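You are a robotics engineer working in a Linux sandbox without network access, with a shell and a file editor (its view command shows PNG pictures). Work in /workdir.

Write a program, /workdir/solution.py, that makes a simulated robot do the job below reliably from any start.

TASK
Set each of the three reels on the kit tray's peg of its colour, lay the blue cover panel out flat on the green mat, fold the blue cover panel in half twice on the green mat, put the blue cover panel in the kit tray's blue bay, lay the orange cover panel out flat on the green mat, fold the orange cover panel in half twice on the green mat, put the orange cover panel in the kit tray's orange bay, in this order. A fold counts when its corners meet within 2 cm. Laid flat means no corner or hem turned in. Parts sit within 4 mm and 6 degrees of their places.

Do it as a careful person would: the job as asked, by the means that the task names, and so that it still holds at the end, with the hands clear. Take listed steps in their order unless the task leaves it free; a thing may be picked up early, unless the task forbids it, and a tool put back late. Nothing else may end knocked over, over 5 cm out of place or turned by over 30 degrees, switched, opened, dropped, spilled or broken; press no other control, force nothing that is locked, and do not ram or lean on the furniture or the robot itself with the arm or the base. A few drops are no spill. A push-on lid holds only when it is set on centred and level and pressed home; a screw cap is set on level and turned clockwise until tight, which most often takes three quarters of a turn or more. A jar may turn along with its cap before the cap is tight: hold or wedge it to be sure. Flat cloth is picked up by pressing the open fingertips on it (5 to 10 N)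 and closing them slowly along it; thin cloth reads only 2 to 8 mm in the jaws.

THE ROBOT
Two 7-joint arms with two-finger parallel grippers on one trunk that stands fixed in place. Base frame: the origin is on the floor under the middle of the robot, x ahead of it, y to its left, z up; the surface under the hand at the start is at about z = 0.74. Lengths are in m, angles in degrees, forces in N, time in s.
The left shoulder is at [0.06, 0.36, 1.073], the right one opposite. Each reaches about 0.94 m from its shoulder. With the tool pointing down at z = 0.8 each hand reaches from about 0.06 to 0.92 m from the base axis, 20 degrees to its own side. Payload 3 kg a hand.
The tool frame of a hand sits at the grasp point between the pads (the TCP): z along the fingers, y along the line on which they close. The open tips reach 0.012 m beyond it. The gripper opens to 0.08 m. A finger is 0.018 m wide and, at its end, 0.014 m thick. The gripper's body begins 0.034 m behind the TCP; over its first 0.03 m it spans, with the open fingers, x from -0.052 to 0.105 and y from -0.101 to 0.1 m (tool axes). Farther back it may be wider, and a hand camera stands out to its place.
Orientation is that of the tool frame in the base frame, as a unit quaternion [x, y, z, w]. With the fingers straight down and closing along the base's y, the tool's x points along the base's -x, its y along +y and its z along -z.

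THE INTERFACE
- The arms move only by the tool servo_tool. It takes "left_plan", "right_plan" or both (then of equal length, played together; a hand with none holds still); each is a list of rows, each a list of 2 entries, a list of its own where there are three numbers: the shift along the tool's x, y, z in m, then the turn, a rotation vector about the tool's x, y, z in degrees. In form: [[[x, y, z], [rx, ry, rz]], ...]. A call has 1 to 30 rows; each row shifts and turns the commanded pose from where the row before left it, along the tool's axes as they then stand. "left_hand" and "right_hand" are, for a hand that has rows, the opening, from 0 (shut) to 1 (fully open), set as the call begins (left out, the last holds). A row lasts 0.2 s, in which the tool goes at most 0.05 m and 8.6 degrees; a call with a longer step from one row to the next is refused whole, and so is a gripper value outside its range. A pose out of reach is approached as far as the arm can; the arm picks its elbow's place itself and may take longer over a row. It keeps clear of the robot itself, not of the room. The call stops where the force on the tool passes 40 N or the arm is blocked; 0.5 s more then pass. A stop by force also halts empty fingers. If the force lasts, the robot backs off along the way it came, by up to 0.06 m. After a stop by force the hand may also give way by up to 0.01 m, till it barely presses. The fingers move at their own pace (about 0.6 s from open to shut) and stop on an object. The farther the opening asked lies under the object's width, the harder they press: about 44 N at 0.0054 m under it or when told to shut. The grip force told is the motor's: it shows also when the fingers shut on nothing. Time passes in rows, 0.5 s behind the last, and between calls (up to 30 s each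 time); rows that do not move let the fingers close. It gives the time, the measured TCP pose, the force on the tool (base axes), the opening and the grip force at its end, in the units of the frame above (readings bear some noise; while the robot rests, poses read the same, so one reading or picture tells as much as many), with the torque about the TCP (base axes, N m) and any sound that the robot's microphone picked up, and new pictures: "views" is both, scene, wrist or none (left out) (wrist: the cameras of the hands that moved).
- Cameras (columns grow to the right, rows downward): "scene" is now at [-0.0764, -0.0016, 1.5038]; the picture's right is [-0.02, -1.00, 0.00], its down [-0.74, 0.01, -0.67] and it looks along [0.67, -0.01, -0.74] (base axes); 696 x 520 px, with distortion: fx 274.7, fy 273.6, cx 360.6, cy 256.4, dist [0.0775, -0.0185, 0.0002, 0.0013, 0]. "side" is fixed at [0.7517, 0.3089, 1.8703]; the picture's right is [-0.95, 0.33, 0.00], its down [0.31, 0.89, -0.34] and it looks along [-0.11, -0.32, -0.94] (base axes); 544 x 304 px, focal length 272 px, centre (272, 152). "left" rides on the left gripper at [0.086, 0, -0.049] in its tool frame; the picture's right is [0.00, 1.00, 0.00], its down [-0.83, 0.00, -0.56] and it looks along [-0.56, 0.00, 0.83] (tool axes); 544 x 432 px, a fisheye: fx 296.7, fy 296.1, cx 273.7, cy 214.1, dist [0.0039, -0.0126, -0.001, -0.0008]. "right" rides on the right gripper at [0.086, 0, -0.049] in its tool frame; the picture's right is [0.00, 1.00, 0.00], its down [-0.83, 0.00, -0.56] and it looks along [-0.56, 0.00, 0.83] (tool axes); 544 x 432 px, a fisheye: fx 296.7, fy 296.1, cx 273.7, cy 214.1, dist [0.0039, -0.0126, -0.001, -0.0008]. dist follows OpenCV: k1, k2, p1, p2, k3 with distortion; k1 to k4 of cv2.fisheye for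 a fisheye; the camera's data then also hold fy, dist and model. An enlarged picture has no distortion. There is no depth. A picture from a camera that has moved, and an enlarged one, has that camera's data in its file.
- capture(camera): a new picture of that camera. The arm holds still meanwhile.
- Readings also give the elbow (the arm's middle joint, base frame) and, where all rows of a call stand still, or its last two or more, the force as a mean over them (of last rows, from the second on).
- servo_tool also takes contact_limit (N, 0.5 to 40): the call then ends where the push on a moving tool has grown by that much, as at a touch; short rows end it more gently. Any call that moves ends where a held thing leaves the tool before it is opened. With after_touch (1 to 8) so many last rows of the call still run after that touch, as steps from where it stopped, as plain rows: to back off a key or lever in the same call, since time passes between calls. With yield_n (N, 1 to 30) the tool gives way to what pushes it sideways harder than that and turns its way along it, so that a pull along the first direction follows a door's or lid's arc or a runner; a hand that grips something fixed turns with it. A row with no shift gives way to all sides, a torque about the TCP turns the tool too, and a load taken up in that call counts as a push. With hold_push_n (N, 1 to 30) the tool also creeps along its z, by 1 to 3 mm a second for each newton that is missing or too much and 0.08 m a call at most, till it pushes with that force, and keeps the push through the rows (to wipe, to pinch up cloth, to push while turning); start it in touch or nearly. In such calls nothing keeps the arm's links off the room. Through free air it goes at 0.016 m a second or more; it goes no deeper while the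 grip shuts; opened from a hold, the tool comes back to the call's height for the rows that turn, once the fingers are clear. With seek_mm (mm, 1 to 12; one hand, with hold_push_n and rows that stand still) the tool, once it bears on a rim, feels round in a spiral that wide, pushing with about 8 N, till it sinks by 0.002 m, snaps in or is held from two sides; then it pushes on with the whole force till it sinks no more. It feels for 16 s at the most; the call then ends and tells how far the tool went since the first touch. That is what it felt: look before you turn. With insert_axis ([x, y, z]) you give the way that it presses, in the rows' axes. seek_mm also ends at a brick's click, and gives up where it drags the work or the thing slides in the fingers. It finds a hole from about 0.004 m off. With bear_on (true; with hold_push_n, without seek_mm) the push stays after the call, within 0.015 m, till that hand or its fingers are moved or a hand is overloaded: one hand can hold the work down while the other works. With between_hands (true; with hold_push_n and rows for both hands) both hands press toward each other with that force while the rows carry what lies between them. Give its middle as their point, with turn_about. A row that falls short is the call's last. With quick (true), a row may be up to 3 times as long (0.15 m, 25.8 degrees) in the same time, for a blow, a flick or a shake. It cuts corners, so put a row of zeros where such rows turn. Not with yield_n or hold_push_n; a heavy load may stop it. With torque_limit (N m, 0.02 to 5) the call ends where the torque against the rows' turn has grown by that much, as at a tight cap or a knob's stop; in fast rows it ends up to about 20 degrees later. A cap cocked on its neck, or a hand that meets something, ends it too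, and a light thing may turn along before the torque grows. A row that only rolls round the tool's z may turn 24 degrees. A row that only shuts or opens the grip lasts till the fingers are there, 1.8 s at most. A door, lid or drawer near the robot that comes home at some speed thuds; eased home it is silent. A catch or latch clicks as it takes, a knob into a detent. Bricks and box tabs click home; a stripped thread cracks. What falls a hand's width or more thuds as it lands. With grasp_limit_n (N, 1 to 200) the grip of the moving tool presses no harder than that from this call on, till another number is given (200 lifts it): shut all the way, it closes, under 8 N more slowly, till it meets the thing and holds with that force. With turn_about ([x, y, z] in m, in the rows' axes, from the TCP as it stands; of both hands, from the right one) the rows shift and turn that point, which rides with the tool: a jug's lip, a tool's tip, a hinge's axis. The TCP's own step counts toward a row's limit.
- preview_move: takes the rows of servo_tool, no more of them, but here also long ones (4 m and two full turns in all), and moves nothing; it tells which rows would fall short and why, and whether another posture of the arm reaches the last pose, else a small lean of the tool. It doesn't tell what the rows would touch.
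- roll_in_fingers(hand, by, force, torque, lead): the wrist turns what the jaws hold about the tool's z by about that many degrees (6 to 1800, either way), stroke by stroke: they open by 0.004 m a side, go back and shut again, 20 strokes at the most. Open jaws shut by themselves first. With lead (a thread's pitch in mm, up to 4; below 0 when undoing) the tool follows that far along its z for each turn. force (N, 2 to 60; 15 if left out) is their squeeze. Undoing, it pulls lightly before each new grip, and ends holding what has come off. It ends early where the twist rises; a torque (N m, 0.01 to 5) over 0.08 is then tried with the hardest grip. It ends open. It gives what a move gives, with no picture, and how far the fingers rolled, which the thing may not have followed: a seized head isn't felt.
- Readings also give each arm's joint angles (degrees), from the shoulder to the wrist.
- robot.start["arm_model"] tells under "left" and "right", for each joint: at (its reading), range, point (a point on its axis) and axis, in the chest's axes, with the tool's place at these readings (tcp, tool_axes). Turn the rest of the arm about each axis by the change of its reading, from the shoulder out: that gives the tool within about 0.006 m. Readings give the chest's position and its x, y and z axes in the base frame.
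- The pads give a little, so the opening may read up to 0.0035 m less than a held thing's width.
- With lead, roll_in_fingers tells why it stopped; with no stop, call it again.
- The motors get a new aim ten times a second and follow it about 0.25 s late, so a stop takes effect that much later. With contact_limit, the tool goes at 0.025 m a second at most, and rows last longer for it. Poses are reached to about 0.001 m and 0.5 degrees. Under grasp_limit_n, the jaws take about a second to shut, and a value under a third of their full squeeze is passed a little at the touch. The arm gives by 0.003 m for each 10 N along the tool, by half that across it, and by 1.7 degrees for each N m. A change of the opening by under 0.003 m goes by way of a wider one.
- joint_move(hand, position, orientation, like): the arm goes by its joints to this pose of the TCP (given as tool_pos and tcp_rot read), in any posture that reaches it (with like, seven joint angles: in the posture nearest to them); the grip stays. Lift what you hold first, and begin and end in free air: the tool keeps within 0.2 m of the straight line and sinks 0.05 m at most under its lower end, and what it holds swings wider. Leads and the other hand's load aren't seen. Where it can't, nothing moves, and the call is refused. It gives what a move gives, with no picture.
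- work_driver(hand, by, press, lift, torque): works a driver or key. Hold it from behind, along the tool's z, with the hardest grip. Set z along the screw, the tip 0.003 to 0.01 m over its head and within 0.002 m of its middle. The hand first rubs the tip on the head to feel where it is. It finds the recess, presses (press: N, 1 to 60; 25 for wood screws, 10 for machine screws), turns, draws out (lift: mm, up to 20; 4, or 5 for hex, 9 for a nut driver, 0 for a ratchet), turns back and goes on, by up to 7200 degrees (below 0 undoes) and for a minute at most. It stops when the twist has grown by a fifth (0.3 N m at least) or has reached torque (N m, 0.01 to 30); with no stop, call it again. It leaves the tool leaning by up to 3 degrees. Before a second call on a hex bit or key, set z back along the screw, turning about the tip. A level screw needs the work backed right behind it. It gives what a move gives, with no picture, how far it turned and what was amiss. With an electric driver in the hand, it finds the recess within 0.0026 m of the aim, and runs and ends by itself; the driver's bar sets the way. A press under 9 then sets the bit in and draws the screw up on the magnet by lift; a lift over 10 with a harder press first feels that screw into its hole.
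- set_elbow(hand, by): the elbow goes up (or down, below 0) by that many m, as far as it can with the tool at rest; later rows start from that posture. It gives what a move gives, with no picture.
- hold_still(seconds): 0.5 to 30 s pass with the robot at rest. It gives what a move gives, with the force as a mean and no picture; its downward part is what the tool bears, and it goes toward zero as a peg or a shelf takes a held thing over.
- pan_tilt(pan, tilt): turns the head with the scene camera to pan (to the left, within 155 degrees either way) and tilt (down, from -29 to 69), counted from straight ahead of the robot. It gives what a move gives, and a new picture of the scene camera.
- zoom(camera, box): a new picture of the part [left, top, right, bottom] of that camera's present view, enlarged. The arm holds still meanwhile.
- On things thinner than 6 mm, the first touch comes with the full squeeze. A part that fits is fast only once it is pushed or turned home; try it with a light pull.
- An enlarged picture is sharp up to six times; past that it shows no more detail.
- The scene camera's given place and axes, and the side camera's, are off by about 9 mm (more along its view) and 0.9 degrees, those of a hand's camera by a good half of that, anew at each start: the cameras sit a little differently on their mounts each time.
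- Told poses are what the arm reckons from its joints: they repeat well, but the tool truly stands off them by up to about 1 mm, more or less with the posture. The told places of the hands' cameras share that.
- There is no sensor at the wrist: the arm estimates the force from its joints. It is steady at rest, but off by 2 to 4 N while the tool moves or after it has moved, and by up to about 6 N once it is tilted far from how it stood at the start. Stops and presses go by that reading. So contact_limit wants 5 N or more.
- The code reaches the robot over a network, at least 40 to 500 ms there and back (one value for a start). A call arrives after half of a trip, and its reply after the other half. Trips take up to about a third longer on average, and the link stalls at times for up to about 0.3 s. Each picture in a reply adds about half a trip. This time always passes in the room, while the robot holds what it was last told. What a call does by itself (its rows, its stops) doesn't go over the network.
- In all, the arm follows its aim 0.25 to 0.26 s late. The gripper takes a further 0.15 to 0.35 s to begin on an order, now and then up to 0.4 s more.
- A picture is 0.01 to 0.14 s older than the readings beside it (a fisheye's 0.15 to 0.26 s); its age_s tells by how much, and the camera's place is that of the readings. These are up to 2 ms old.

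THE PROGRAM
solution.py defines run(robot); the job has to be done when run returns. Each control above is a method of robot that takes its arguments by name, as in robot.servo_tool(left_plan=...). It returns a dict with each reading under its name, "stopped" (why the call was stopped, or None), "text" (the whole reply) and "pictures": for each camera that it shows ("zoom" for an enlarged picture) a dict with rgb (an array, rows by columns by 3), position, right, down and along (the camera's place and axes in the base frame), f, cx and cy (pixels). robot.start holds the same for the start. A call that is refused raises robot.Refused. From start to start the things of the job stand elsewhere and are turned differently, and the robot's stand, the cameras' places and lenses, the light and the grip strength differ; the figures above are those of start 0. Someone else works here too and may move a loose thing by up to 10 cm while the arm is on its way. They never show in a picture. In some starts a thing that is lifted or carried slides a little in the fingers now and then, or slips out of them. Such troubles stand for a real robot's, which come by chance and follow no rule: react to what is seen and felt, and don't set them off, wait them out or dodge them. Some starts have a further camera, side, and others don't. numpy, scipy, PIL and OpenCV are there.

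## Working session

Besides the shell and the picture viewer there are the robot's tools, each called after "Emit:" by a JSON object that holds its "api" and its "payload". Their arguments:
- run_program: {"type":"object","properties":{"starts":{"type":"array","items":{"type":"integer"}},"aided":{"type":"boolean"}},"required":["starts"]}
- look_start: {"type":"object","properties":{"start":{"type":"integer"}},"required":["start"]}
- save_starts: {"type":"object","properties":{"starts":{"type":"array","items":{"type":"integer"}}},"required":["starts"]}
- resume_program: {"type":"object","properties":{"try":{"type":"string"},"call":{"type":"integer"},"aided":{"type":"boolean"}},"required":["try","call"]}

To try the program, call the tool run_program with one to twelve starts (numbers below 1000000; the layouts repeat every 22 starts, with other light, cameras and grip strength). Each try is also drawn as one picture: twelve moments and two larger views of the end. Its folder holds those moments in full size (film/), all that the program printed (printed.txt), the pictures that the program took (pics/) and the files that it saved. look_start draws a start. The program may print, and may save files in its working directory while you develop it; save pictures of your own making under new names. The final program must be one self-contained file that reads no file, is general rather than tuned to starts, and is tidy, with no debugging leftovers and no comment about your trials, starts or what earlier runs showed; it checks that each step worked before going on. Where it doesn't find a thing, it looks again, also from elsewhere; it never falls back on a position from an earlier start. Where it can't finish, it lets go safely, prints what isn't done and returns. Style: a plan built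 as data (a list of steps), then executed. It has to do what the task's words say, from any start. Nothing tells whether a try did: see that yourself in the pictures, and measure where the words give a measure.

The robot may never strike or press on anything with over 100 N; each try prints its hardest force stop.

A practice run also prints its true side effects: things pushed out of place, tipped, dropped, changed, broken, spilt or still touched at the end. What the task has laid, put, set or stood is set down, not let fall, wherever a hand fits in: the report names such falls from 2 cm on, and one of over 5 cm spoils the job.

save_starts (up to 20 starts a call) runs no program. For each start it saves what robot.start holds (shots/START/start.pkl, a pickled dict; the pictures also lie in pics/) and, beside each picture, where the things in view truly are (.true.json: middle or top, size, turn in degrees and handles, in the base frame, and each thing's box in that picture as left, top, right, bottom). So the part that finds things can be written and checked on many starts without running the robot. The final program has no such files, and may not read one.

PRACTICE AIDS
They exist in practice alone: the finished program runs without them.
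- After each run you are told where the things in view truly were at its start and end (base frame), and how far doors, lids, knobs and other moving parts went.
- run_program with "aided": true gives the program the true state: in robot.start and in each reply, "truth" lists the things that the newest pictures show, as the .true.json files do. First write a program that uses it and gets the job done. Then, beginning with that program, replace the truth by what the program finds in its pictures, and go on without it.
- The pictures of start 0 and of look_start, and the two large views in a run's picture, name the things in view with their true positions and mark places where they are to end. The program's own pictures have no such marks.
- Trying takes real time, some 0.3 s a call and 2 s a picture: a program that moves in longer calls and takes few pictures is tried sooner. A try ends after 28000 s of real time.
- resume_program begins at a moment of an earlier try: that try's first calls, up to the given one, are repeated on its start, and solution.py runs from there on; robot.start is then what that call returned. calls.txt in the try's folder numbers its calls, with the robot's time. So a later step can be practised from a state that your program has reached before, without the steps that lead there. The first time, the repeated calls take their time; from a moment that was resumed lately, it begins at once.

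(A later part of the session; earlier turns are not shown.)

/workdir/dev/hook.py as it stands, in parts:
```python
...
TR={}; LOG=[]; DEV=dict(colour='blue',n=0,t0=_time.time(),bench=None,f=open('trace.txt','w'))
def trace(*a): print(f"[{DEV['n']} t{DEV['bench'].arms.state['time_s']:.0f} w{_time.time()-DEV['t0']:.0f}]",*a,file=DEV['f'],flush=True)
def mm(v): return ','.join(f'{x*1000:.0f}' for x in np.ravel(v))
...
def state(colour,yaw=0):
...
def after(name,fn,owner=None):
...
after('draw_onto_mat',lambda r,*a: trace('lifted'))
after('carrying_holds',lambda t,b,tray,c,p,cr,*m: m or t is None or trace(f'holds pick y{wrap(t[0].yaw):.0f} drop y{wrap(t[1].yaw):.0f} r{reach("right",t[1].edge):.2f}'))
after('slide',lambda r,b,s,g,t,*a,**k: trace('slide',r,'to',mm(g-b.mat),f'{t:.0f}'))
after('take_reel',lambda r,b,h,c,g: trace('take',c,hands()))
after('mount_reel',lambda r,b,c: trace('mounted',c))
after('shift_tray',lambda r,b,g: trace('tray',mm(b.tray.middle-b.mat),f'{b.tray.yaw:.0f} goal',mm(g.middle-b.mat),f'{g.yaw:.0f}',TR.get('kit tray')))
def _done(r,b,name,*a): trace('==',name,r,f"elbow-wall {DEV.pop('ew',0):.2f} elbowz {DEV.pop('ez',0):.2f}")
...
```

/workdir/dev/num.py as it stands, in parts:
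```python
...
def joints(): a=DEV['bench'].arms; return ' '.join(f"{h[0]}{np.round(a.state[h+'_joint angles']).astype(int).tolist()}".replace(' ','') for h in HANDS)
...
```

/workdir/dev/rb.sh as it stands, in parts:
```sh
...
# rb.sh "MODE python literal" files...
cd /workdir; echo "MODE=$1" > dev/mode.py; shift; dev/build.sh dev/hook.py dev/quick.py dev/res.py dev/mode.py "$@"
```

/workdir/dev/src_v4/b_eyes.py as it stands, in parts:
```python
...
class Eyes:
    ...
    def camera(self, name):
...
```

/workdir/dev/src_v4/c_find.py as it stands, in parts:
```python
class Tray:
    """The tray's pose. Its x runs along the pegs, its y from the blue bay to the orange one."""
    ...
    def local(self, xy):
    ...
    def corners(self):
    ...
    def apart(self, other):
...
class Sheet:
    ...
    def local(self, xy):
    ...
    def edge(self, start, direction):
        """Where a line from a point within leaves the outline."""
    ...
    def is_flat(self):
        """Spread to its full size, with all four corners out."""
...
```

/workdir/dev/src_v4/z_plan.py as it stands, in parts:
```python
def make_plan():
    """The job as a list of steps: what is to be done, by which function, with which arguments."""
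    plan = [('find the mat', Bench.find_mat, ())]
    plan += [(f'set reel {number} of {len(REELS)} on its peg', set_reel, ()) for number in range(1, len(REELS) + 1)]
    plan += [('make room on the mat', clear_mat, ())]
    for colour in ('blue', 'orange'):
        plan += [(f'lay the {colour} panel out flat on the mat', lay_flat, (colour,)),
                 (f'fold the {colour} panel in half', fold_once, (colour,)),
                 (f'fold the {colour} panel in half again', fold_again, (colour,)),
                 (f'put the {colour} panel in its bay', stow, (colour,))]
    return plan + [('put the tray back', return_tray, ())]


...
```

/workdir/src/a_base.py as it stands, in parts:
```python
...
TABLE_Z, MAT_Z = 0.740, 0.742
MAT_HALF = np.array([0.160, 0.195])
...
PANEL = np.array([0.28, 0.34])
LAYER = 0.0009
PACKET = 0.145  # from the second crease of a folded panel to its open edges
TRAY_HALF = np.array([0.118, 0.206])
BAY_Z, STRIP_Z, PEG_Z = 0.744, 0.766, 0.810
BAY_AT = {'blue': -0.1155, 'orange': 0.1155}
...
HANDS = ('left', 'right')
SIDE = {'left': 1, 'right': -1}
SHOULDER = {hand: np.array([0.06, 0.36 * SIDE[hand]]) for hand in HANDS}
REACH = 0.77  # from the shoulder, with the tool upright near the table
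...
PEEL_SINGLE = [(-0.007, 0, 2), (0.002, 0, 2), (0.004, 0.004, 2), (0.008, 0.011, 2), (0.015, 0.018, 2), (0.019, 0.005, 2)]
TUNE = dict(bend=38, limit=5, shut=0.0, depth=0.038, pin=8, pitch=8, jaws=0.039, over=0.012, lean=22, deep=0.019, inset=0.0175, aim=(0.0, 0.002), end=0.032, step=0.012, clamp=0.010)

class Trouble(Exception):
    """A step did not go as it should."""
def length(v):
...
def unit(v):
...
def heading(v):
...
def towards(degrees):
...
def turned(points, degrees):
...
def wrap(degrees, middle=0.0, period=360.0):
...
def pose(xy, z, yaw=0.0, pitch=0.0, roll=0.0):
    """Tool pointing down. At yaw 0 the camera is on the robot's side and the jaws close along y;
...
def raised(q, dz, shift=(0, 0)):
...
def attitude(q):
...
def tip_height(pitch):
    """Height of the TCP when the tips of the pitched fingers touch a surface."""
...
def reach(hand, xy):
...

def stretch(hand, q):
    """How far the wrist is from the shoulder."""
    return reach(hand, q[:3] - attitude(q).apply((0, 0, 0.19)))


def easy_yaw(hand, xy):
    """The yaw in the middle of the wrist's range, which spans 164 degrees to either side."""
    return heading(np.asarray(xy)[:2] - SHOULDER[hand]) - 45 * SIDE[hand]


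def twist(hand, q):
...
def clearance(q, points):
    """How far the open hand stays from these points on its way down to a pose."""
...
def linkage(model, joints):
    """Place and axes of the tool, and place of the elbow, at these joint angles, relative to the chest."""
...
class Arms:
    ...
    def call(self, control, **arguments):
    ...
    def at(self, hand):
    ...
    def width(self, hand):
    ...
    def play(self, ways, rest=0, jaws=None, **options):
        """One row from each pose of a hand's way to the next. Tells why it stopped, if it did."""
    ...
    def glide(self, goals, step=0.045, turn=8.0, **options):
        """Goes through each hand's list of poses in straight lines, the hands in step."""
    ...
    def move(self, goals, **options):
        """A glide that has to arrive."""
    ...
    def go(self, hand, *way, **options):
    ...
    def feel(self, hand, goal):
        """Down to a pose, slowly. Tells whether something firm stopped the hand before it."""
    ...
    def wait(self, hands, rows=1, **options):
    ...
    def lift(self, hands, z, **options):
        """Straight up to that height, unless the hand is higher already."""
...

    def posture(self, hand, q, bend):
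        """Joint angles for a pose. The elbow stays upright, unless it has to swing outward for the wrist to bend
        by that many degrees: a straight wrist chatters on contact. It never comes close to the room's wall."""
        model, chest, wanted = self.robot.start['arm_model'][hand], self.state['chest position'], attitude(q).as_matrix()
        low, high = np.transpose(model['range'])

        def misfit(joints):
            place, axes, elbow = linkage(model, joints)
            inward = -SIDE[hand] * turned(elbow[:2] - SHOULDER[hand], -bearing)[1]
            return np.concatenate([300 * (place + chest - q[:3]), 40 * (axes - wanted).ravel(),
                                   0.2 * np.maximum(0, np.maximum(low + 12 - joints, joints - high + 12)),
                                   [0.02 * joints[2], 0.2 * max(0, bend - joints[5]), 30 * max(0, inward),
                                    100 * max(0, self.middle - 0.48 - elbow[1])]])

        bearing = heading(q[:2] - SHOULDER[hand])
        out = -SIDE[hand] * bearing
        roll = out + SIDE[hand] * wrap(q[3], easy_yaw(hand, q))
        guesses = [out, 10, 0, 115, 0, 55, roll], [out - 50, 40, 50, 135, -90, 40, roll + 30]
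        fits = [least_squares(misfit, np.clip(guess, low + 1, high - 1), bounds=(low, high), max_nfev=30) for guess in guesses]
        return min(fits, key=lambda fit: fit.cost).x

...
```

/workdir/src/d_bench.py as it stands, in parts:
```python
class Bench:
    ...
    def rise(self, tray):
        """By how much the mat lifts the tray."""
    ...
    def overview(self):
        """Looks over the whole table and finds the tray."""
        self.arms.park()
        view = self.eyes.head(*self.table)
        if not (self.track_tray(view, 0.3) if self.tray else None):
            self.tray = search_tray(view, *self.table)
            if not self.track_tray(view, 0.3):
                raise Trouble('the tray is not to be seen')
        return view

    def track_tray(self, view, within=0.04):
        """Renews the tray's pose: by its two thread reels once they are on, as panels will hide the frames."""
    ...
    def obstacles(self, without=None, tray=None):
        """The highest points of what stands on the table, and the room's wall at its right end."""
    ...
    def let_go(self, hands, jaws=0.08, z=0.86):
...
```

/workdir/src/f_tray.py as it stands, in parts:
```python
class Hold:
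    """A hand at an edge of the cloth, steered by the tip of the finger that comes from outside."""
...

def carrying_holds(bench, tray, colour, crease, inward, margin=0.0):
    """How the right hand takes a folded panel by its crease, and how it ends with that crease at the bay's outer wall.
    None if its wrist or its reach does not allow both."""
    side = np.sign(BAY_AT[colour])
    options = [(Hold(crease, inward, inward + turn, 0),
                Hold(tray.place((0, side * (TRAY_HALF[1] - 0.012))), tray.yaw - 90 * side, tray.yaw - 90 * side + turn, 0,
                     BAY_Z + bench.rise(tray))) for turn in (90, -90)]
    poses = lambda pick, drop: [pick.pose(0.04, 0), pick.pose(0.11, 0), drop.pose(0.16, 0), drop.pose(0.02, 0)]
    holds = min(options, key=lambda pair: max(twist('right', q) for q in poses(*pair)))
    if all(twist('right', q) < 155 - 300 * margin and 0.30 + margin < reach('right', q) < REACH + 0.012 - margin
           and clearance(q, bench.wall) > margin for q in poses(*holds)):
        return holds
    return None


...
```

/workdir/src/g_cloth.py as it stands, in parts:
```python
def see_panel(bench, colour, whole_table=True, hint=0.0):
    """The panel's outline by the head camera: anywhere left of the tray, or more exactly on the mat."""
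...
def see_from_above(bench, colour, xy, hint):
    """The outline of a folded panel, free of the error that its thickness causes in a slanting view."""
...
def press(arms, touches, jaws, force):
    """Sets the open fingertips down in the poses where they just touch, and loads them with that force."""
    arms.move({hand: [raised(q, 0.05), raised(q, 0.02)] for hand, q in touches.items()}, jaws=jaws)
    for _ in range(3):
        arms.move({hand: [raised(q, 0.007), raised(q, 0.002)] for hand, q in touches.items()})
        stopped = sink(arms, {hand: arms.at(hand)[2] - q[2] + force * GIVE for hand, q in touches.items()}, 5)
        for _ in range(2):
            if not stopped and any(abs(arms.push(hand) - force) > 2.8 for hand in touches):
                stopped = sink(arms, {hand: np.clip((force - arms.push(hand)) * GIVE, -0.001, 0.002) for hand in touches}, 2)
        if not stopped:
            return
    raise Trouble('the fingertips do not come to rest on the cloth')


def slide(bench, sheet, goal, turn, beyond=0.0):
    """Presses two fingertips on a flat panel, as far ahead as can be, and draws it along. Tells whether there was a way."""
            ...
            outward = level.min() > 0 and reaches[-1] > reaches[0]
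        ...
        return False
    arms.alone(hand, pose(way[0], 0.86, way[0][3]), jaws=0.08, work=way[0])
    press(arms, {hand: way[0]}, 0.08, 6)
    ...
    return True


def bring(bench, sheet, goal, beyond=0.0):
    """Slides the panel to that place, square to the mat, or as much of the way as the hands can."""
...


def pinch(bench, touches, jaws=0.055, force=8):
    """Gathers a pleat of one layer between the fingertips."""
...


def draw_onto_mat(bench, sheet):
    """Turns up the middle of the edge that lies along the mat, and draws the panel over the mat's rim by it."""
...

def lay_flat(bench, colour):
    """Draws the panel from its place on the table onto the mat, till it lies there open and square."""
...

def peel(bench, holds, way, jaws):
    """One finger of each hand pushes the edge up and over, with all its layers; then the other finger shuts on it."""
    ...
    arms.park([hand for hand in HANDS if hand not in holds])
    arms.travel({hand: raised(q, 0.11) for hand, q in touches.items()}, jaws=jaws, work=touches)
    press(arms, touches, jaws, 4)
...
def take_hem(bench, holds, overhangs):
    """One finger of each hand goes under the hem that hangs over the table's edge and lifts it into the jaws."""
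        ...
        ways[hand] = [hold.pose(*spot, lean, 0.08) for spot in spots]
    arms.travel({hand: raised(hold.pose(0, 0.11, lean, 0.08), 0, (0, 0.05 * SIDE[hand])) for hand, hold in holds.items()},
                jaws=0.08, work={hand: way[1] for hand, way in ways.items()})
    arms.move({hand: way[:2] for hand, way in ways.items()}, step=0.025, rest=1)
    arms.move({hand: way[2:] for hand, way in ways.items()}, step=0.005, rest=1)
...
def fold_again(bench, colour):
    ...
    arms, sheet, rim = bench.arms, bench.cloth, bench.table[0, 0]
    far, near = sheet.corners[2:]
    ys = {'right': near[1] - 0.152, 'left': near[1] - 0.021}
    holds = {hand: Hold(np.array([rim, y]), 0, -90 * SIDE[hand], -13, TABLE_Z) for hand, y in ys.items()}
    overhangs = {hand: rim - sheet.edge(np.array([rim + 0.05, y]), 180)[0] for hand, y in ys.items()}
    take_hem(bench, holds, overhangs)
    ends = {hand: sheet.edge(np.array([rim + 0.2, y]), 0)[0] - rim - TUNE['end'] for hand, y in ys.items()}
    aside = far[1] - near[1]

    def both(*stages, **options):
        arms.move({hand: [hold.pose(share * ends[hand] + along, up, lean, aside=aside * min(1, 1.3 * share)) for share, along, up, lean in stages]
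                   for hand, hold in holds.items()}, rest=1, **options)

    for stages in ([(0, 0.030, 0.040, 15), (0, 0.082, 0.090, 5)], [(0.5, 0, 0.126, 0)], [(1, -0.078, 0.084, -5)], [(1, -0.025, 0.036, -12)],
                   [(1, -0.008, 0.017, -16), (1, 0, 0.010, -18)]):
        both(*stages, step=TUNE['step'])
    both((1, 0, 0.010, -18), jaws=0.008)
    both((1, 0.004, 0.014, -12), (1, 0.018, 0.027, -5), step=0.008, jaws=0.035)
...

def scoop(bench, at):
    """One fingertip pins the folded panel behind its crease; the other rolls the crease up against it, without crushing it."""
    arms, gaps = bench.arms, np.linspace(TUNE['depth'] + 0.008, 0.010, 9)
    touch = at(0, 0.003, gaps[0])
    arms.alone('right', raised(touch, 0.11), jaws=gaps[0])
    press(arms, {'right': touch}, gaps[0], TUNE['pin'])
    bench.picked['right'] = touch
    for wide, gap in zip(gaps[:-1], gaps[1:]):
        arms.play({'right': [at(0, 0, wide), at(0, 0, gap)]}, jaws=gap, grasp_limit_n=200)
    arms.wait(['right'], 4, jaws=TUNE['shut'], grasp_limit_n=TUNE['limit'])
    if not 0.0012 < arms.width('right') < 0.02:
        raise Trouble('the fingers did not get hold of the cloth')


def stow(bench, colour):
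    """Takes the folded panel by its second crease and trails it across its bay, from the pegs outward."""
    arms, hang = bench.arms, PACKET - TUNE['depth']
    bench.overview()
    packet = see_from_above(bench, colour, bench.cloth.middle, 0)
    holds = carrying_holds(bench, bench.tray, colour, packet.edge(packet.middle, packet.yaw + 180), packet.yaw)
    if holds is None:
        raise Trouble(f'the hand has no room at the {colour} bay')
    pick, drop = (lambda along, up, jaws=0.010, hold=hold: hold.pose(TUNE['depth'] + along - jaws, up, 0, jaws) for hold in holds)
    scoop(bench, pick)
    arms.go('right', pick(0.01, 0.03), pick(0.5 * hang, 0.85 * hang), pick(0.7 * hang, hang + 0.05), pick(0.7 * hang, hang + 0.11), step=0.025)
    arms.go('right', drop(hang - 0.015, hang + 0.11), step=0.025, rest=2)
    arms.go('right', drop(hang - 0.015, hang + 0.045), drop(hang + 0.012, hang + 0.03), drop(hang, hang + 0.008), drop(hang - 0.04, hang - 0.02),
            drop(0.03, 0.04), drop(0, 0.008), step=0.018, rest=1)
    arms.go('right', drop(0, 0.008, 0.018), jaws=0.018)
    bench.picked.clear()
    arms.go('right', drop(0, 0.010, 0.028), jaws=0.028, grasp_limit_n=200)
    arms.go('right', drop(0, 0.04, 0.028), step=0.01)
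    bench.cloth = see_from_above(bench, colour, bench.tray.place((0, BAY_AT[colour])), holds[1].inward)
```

```bash
cd /workdir
python3 - <<'EOF'
import re
def sub(f,a,b,n=1):
    s=open(f).read(); assert a in s,(f,a); open(f,'w').write(s.replace(a,b,n))
def between(f,a,b,new):
    s=open(f).read(); i=s.index(a); j=s.index(b,i) if b else len(s); open(f,'w').write(s[:i]+new+s[j:])
A='src/a_base.py'; F='src/f_tray.py'; G='src/g_cloth.py'; Z='src/z_plan.py'; D='src/d_bench.py'
between(A,"    def posture(",None,'''    def posture(self, hand, q, swing):
        """Joint angles for a pose, with the elbow swung outward by that much, but never close to the room's wall."""
        model, chest, wanted = self.robot.start['arm_model'][hand], self.state['chest position'], attitude(q).as_matrix()
        low, high = np.transpose(model['range'])
        bearing = heading(wrist(q) - SHOULDER[hand])

        def misfit(joints):
            place, axes, elbow = linkage(model, joints)
            outward = SIDE[hand] * turned(elbow[:2] - SHOULDER[hand], -bearing)[1]
            return np.concatenate([300 * (place + chest - q[:3]), 40 * (axes - wanted).ravel(),
                                   0.2 * np.maximum(0, np.maximum(low + 8 - joints, joints - high + 8)),
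                                   [0.002 * joints[2], 15 * (outward - swing), 100 * max(0, self.middle - 0.485 - elbow[1])]])

        out = -SIDE[hand] * bearing
        roll = out + SIDE[hand] * wrap(q[3], easy_yaw(hand, q))
        guess = [out - 50, 40, 60, 135, -80, 40, roll + 30] if swing > 0.08 else [out, 10, 0, 115, 0, 55, roll]
        return least_squares(misfit, np.clip(guess, low + 1, high - 1), bounds=(low, high), max_nfev=40).x

    def travel(self, goals, jaws=None, elbows_out=False):
        """Empty hands, above everything on the table, by their joints. Near the shoulder an upright elbow leaves
        the wrist almost straight, where it chatters on contact and cannot tilt freely: then the elbows go out."""
        self.lift(goals, 0.86)
        if jaws is not None and any(abs(self.width(hand) - jaws) > 0.003 for hand in goals):
            self.wait(goals, 1, jaws=jaws)
        for hand, q in goals.items():
            like = self.posture(hand, q, elbows_out * np.interp(reach(hand, q), [0.52, 0.62], [0.21, 0]))
            try:
                stopped = self.call('joint_move', hand=hand, position=q[:3].tolist(), like=like.tolist(),
                                    orientation=attitude(q).as_quat().tolist())['stopped']
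            except Trouble:
                stopped = True
            if stopped:
                self.go(hand, q)

    def park(self, hands=HANDS):
        """Clear of the table, of the other arm and of the head camera's view."""
        goals = {'left': pose((0.48, self.middle + 0.55), 1.15, -45), 'right': pose((0.53, self.middle - 0.32), 1.17, 70)}
        self.travel({hand: goals[hand] for hand in hands if length(self.at(hand)[:3] - goals[hand][:3]) > 0.05})

    def alone(self, hand, q, jaws=None, elbows_out=False):
        """One hand travels once the other is out of the way."""
        self.park([other for other in HANDS if other != hand])
        self.travel({hand: q}, jaws, elbows_out)
''')
between(A,"def stretch(","def easy_yaw",'''def wrist(q):
    return (q[:3] - attitude(q).apply((0, 0, 0.19)))[:2]


''')
sub(A,"TUNE = dict(bend=38, limit=5, shut=0.0,","TUNE = dict(limit=200,")
sub(A,"aim=(0.0, 0.002), end=0.032,","end=0.012,")
sub(A,"PACKET = 0.145  # from the second crease of a folded panel to its open edges\n","PACKET = 0.145  # from the second crease of a folded panel to its open edges\nSPAN, SPLAY = 0.131, -13  # how close the hands can work side by side, and the pitch that this takes\n")
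between(F,"def carrying_holds",None,'''def side_by_side(middle, inward, floor=MAT_Z):
    """Both hands' holds along one edge."""
    return {hand: Hold(middle + SIDE[hand] * SPAN / 2 * towards(inward + 90), inward, inward - 90 * SIDE[hand], SPLAY, floor)
            for hand in HANDS}


def bay_holds(bench, tray, colour):
    """The holds in which the hands have laid a folded panel into its bay, its crease along the outer wall."""
    side = np.sign(BAY_AT[colour])
    return side_by_side(tray.place((0, side * (TRAY_HALF[1] - 0.012))), wrap(tray.yaw - 90 * side), BAY_Z + bench.rise(tray))


def bay_in_reach(bench, tray, colour, margin):
    """Whether the bay faces the robot, both hands reach it, and they have room at the folded panel."""
    holds, things = bay_holds(bench, tray, colour), bench.obstacles(tray=tray)
    crease = np.array([bench.table[0, 0] + 0.125, bench.handy])
    return (abs(holds['left'].inward) < 28 - 400 * margin
            and all(0.29 + margin < reach(hand, wrist(hold.pose(along, 0))) < REACH + 0.01 - margin
                    for hand, hold in holds.items() for along in (0.02, 0.16))
            and clearance(side_by_side(crease, 0)['right'].pose(0.04, 0), things) > margin)


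def mat_is_free(bench, tray, margin):
    """Whether the tray leaves room for an open panel, and for the right hand at the ends of both folds."""
    things, far = bench.obstacles(tray=tray), bench.table[0, 0] + 0.25
    poses = [pose((far, bench.handy - 0.085), 0.765, 180, -8), pose(bench.mat + (0.11, -0.02), 0.757, 180, -8),
             side_by_side(np.array([far, bench.handy]), 0)['right'].pose(0, 0.010, -18)]
    return ((np.abs(tray.walls() - bench.mat - PANEL_AT) - PANEL / 2).max(1).min() > 0.012 + margin
            and min(clearance(q, things) for q in poses) > margin)


def best_stroke(bench, goal):
    """By which wall to take the tray, and its poses on the way to the goal, or part of the way if the hand cannot follow.
    The side that is not lifted should not have to climb the mat's rim."""
    start, options = bench.tray, []
    walls = [((0, side * (TRAY_HALF[1] - 0.0015)), 90 * side) for side in (1, -1)]
    walls += [((side * (TRAY_HALF[0] - 0.0015), y), 90 - 90 * side) for side in (1, -1) for y in (-0.115, 0.115)]
    least = wrap(goal.yaw - start.yaw)
    for share, turn in itertools.product((1, 0.5), {least, wrap(least, -125 * np.sign(least)) if abs(least) > 120 else least}):
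        stages = [Tray(start.middle + s * (goal.middle - start.middle), start.yaw + s * turn) for s in np.linspace(0, share, 13)]
        for tray in stages[1:]:
            tray.middle[1] += max(0, bench.table[0, 1] + 0.012 - tray.corners()[:, 1].min())
        tall = [things[things[:, 2] > 0.78] for things in (bench.obstacles(tray=tray) for tray in stages)]
        for (spot, out), half in itertools.product(walls, (90, -90)):
            poses = [pose(tray.place(spot), STRIP_Z - 0.003, tray.yaw + out + half) for tray in stages]
            if all(0.3 < reach('right', q) < REACH and twist('right', q) < 148 and clearance(q, things) > 0.008
                   for q, things in zip(poses, tall)):
                low = np.argsort(start.local(start.corners()) @ towards(out))[:2]
                on_mat = np.array([bench.on_mat(np.linspace(*tray.corners()[low], 9)).max() > 0 for tray in stages])
                lead = unit(poses[-1][:2] - poses[0][:2] + 1e-6) @ unit(poses[6][:2] - stages[6].middle)
                cost = 4 * np.sum(on_mat[1:] & ~on_mat[:-1]) + 5 * (1 - share) - 0.5 * lead + twist('right', poses[6]) / 1000
                options.append((cost + abs(turn) / 400, stages, spot, out, half))
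    if not options:
        raise Trouble('there is no way to move the tray')
    return min(options, key=lambda option: option[0])[1:]


def shift_tray(bench, goal):
    """Takes the tray by a wall, lifts that side a little and draws the tray toward the goal."""
    arms, z = bench.arms, STRIP_Z - 0.003
    stages, spot, out, half = best_stroke(bench, goal)
    grip = lambda tray: pose(tray.place(spot), z, tray.yaw + out + half)
    arms.alone('right', raised(grip(stages[0]), 0.16), jaws=0.02)
    bench.track_tray(bench.eyes.camera('right'))
    start, outside = bench.tray, 0.004 * towards(bench.tray.yaw + out)
    arms.go('right', raised(grip(start), 0.025, outside))
    if arms.feel('right', raised(grip(start), 0, outside)):
        raise Trouble("the hand met something at the tray's wall")
    arms.go('right', grip(start), rest=2, jaws=0, grasp_limit_n=200)
    if not 0.0008 < arms.width('right') < 0.007:
        raise Trouble("the jaws missed the tray's wall")
    arms.glide({'right': [raised(grip(tray), 0.007) for tray in [start] + stages[1:]]}, step=0.02, turn=5)
    end = arms.at('right')
    arms.glide({'right': [pose(end, z, end[3])]}, step=0.005)
    bench.let_go(['right'], jaws=0.012)
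    bench.tray = Tray(end[:2] - turned(spot, end[3] - out - half), end[3] - out - half)
    bench.overview()


def place_tray(bench, colour, suits):
    """Unless it suits as it stands, moves the tray to the nearest place that does, best one that suits the whole panel's work."""
    bench.overview()
    facing = 90 * np.sign(BAY_AT[colour])
    places = [Tray(bench.mat + (x, y), facing + turn) for x, y, turn in
              itertools.product(np.arange(0.02, 0.21, 0.02), np.arange(-0.44, -0.15, 0.01), range(-16, 17, 8))]
    places = [tray for tray in places if np.all(tray.corners() > bench.table[0] + 0.004)]
    for _ in range(5):
        if suits(bench.tray, 0.004):
            return
        fitting = [tray for tray in sorted(places, key=bench.tray.apart) if suits(tray, 0.018)]
        if not fitting:
            break
        shift_tray(bench, next((tray for tray in fitting if mat_is_free(bench, tray, 0.018)
                                and bay_in_reach(bench, tray, colour, 0.018)), fitting[0]))
    raise Trouble('the tray does not stand where it is needed')


def clear_mat(bench, colour):
    """Moves the tray out of the panel's way, with that panel's bay toward the robot."""
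    place_tray(bench, colour, lambda tray, margin: abs(bay_holds(bench, tray, colour)['left'].inward) < 24 and mat_is_free(bench, tray, margin))


def draw_tray_near(bench, colour):
    place_tray(bench, colour, lambda tray, margin: bay_in_reach(bench, tray, colour, margin)
               and tray.gap(bench.cloth.rim).min() > 0.01 + margin)


def return_tray(bench):
    bench.overview()
    for _ in range(4):
        if bench.tray.apart(bench.tray_home) > 0.03:
            shift_tray(bench, bench.tray_home)
    if bench.tray.apart(bench.tray_home) > 0.045:
        raise Trouble('the tray is not back in its place')
''')
sub(A,"LAYER = 0.0009\n","PANEL_AT = np.array([-0.012, -0.006])  # where on the mat a panel is laid out\nLAYER = 0.0009\n")
sub(D,"""                raise Trouble('the tray is not to be seen')
""","""                raise Trouble('the tray is not to be seen')
        self.tray_home = self.tray_home or self.tray
""")
sub(Z,"    plan += [('make room on the mat', clear_mat, ())]\n","")
sub(Z,"        plan += [(f'lay the","        plan += [(f'make room for the {colour} panel', clear_mat, (colour,)),\n                 (f'lay the")
sub(Z,"                 (f'put the {colour} panel in","                 (f'bring the {colour} bay within reach', draw_tray_near, (colour,)),\n                 (f'put the {colour} panel in")
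sub(G,"jaws=0.08, work=way[0])","jaws=0.08, elbows_out=True)")
sub(G,"    for _ in range(3):\n        arms.move({hand: [raised(q, 0.007)","    for _ in range(6):\n        arms.move({hand: [raised(q, 0.007)")
sub(G,"jaws=jaws, work=touches)","jaws=jaws, elbows_out=True)")
between(G,"def bring(","def pinch(",'''def bring(bench, sheet, goal, turn=None, beyond=0.0):
    """Slides the panel to that place, or as much of the way as the hands can. Unless a turn is given, it ends square to the mat."""
    if turn is None:
        turn = wrap(-sheet.yaw + 90 * (sheet.size[0] > sheet.size[1]), 0, 180)
    if not any(slide(bench, sheet, sheet.middle + share * (goal - sheet.middle), share * turn, beyond) for share in (1, 0.7, 0.4)):
        raise Trouble('there is no way to slide the panel')


''')
between(G,"def lay_flat(","def peel(",'''def set_aside(bench, colour):
    """Slides a panel off the other one and away, but for a corner that stays on the mat and later leads it back over the rim."""
    for _ in range(3):
        sheet = see_panel(bench, colour)
        if (sheet.rim - bench.mat)[:, 0].min() > 0.127:
            return
        turn = np.clip(sheet.yaw, -12, -6) - sheet.yaw
        bring(bench, sheet, bench.mat + (0.141, 0.155) + turned(sheet.middle - sheet.corners[0], turn), turn, bench.mat[0] + 0.10)


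def lay_flat(bench, colour):
    """Draws the panel from its place on the table onto the mat, till it lies there open and square.
    Its leading edge would tuck under at the mat's rim unless a part of it is on the mat already."""
    mat = bench.mat
    bench.arms.park()
    if colour == 'blue':
        set_aside(bench, 'orange')
    for _ in range(10):
        sheet = see_panel(bench, colour)
        x, y = sheet.middle - mat
        leading = sheet.rim[sheet.local(sheet.rim)[:, 1] < sheet.local(sheet.corners[:2])[:, 1].max() + 0.008] - mat
        lag = leading[np.abs(leading[:, 0]) < MAT_HALF[0], 1].max(initial=0) - MAT_HALF[1]
        if bench.on_mat(sheet.rim).min() > -0.016:
            if not see_panel(bench, colour, whole_table=False).is_flat():
                raise Trouble(f'the {colour} panel does not lie open')
            return
        if bench.on_mat(sheet.rim).max() < 0:
            if abs(x) < 0.03 and bench.on_mat(sheet.rim).max() < -0.016:
                draw_onto_mat(bench, sheet)
            else:
                bring(bench, sheet, mat + (0, 0.405))
        elif lag > -0.002:
            bring(bench, sheet, sheet.middle - (np.clip(x, -0.02, 0.02), lag + 0.035), 0)
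        elif abs(x - PANEL_AT[0]) < 0.04 and y < 0.335:
            bring(bench, sheet, mat + PANEL_AT)
        else:
            bring(bench, sheet, mat + (PANEL_AT[0] - 0.008, min(y, 0.315)))
    raise Trouble(f'the {colour} panel does not come onto the mat')


def fold_once(bench, colour):
    """Lifts the panel by both ends of its middle line and lays it down doubled: the crease to the right,
    and the near hem, with both its layers, a little over the table's edge."""
    arms = bench.arms
    arms.park()
    sheet = see_panel(bench, colour, whole_table=False)
    if sheet.area < 0.93 * PANEL.prod():
        raise Trouble(f'the {colour} panel does not lie open')
    recess = sheet.local(sheet.corners[[0, 3]])[:, 0] - sheet.local(sheet.edge(sheet.middle, sheet.yaw + 180))[0]
    aims = np.array([-0.001, 0.001]) - 0.001 * np.sign(recess.mean())
    near, far = (sheet.edge(sheet.middle + aim * towards(sheet.yaw + 90), sheet.yaw + way) - TUNE['inset'] * towards(sheet.yaw + way)
                 for way, aim in zip((180, 0), aims))
    middle, half, line = (near + far) / 2, length(far - near) / 2, heading(far - near)

    def hands(xy, z, yaw):
        return {hand: pose(xy - SIDE[hand] * half * towards(yaw), z, yaw + 180, SIDE[hand] * TUNE['pitch']) for hand in HANDS}

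    arms.travel(hands(middle, 0.87, line), jaws=TUNE['jaws'], elbows_out=True)
    pinch(bench, hands(middle, MAT_Z + LAYER + tip_height(TUNE['pitch']), line), TUNE['jaws'])
    slant = float(np.clip(heading((PANEL[1] / 2, recess.max() + 0.002)), 0, 6))
    end = np.array([bench.table[0, 0] - TUNE['over'] + TUNE['inset'] + half, bench.handy - PANEL[1] / 4])
    stages = [hands(middle, 0.80, line)] + [hands(end + y * towards(slant + 90), z, slant) for y, z in
                                            ((0.07, 0.915), (0.21, 0.92), (0.17, 0.885), (0.04, 0.78), (0, 0.765))]
    arms.move({hand: [stage[hand] for stage in stages] for hand in HANDS}, step=0.025)
    bench.let_go(HANDS, jaws=0.06)
    arms.park()
    bench.cloth = see_from_above(bench, colour, end + (0, PANEL[1] / 4), 0)
    if not 0.45 < bench.cloth.area / PANEL.prod() < 0.56:
        raise Trouble('the first fold is poor')


''')
sub(G,"""    arms.travel({hand: raised(hold.pose(0, 0.11, lean, 0.08), 0, (0, 0.05 * SIDE[hand])) for hand, hold in holds.items()},
                jaws=0.08, work={hand: way[1] for hand, way in ways.items()})
""","""    arms.travel({hand: raised(hold.pose(0.03, 0.10, 10, 0.08), 0, (0, 0.05 * SIDE[hand])) for hand, hold in holds.items()},
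                jaws=0.08, elbows_out=True)
""")
between(G,"    far, near = sheet.corners[2:]","    for stages in ([(0, 0.030",'''    far, near = sheet.corners[2:]
    along = unit(far - near)
    holds = side_by_side(np.array([rim, near[1] - 0.021 - SPAN / 2]), 0, TABLE_Z)
    hems = {hand: sheet.edge(hold.edge + (0.05, 0), 180) for hand, hold in holds.items()}
    take_hem(bench, holds, {hand: rim - hem[0] for hand, hem in hems.items()})
    ends = {}
    for hand, hem in hems.items():
        mirrored = ((near + far - 2 * hem) @ along) * along
        across = sheet.edge(hem + 0.2 * along, heading(along)) - hem
        ends[hand] = (mirrored + across) / 2 - (2 * (rim - hem[0]) + TUNE['end']) * along

    def both(*stages, **options):
        arms.move({hand: [hold.pose(share * ends[hand][0] + ahead, up, lean, aside=ends[hand][1] * min(1, share + ahead / 0.25))
                          for share, ahead, up, lean in stages] for hand, hold in holds.items()}, rest=1, **options)

''')
between(G,"def scoop(",None,'''def scoop(bench, at):
    """One fingertip of each hand pins the folded panel behind its crease; the other rolls the crease up against it."""
    arms, gaps = bench.arms, np.linspace(TUNE['depth'] + 0.008, 0.010, 9)
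    touches = {hand: at(hand, 0, 0.003, gaps[0]) for hand in HANDS}
    arms.travel({hand: raised(q, 0.11, (0, 0.05 * SIDE[hand])) for hand, q in touches.items()}, jaws=gaps[0])
    press(arms, touches, gaps[0], TUNE['pin'])
    bench.picked.update(touches)
    sunk = {hand: arms.at(hand)[2] - q[2] + 0.003 for hand, q in touches.items()}
    for wide, gap in zip(gaps[:-1], gaps[1:]):
        arms.play({hand: [at(hand, 0, sunk[hand], wide), at(hand, 0, sunk[hand], gap)] for hand in HANDS}, jaws=gap, grasp_limit_n=200)
    arms.wait(HANDS, 4, jaws=0, grasp_limit_n=TUNE['limit'])
    if not all(0.0012 < arms.width(hand) < 0.02 for hand in HANDS):
        raise Trouble('the fingers did not get hold of the cloth')


def stow(bench, colour):
    """Takes the folded panel by its second crease in both hands and trails it across its bay, from the pegs outward."""
    arms, hang = bench.arms, PACKET - TUNE['depth']
    packet = see_from_above(bench, colour, bench.cloth.middle, 0)
    left, right = (packet.edge(packet.middle + side * SPAN / 2 * towards(packet.yaw + 90), packet.yaw + 180) for side in (1, -1))
    pick, drop = (lambda hand, along, up, jaws=0.010, holds=holds: holds[hand].pose(TUNE['depth'] + along - jaws, up, 0, jaws) for holds in
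                  (side_by_side((left + right) / 2, heading(left - right) - 90), bay_holds(bench, bench.tray, colour)))

    def both(at, *spots, **options):
        arms.move({hand: [at(hand, *spot) for spot in spots] for hand in HANDS}, **options)

    arms.park(['right'])
    scoop(bench, pick)
    both(pick, (0.01, 0.03), (0.5 * hang, 0.85 * hang), (0.7 * hang, hang + 0.05), (0.7 * hang, hang + 0.11), step=0.025)
    both(drop, (hang - 0.015, hang + 0.11), step=0.025, rest=2)
    both(drop, (hang - 0.015, hang + 0.045), (hang + 0.012, hang + 0.03), (hang, hang + 0.008), (hang - 0.04, hang - 0.02),
         (0.03, 0.04), (0, 0.008), step=0.018, rest=1)
    both(drop, (0, 0.008, 0.018), jaws=0.018)
    bench.picked.clear()
    both(drop, (0, 0.010, 0.028), jaws=0.028, grasp_limit_n=200)
    both(drop, (0, 0.04, 0.028), step=0.01)
    bench.cloth = see_from_above(bench, colour, bench.tray.place((0, BAY_AT[colour])), bench.tray.yaw + 90)
''')
s=open('dev/hook.py').read(); i=s.index("after('carrying_holds'"); j=s.index("after('slide'"); s=s[:i]+s[j:]
s=s.replace("f'{g.yaw:.0f}',TR.get('kit tray')))","f'{g.yaw:.0f}'))\nafter('best_stroke',lambda r,b,g: trace('stroke',mm(r[1]),f'turn {r[0][-1].yaw-r[0][0].yaw:.0f}'))")
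open('dev/hook.py','w').write(s)
EOF
grep -n "stretch" src/*.py; sed -n '/^def fold_again/,/^def scoop/p' src/g_cloth.py
```

```text
src/e_reels.py:51:    """Brings a far reel nearer, with the fingers stretched out toward it."""
def fold_again(bench, colour):
    """Takes the doubled panel's near hem in both hands and lays it over onto the far one."""
    arms, sheet, rim = bench.arms, bench.cloth, bench.table[0, 0]
    far, near = sheet.corners[2:]
    along = unit(far - near)
    holds = side_by_side(np.array([rim, near[1] - 0.021 - SPAN / 2]), 0, TABLE_Z)
    hems = {hand: sheet.edge(hold.edge + (0.05, 0), 180) for hand, hold in holds.items()}
    take_hem(bench, holds, {hand: rim - hem[0] for hand, hem in hems.items()})
    ends = {}
    for hand, hem in hems.items():
        mirrored = ((near + far - 2 * hem) @ along) * along
        across = sheet.edge(hem + 0.2 * along, heading(along)) - hem
        ends[hand] = (mirrored + across) / 2 - (2 * (rim - hem[0]) + TUNE['end']) * along

    def both(*stages, **options):
        arms.move({hand: [hold.pose(share * ends[hand][0] + ahead, up, lean, aside=ends[hand][1] * min(1, share + ahead / 0.25))
                          for share, ahead, up, lean in stages] for hand, hold in holds.items()}, rest=1, **options)

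    for stages in ([(0, 0.030, 0.040, 15), (0, 0.082, 0.090, 5)], [(0.5, 0, 0.126, 0)], [(1, -0.078, 0.084, -5)], [(1, -0.025, 0.036, -12)],
                   [(1, -0.008, 0.017, -16), (1, 0, 0.010, -18)]):
        both(*stages, step=TUNE['step'])
    both((1, 0, 0.010, -18), jaws=0.008)
    both((1, 0.004, 0.014, -12), (1, 0.018, 0.027, -5), step=0.008, jaws=0.035)
    bench.picked.clear()
    both((1, 0.018, 0.06, 0), (0.5, 0, 0.13, 0))
    bench.cloth = see_from_above(bench, colour, far + turned((-0.07, -0.085), sheet.yaw), 0)
    if not 0.21 < bench.cloth.area / PANEL.prod() < 0.3:
        raise Trouble('the second fold is poor')


def scoop(bench, at):
```

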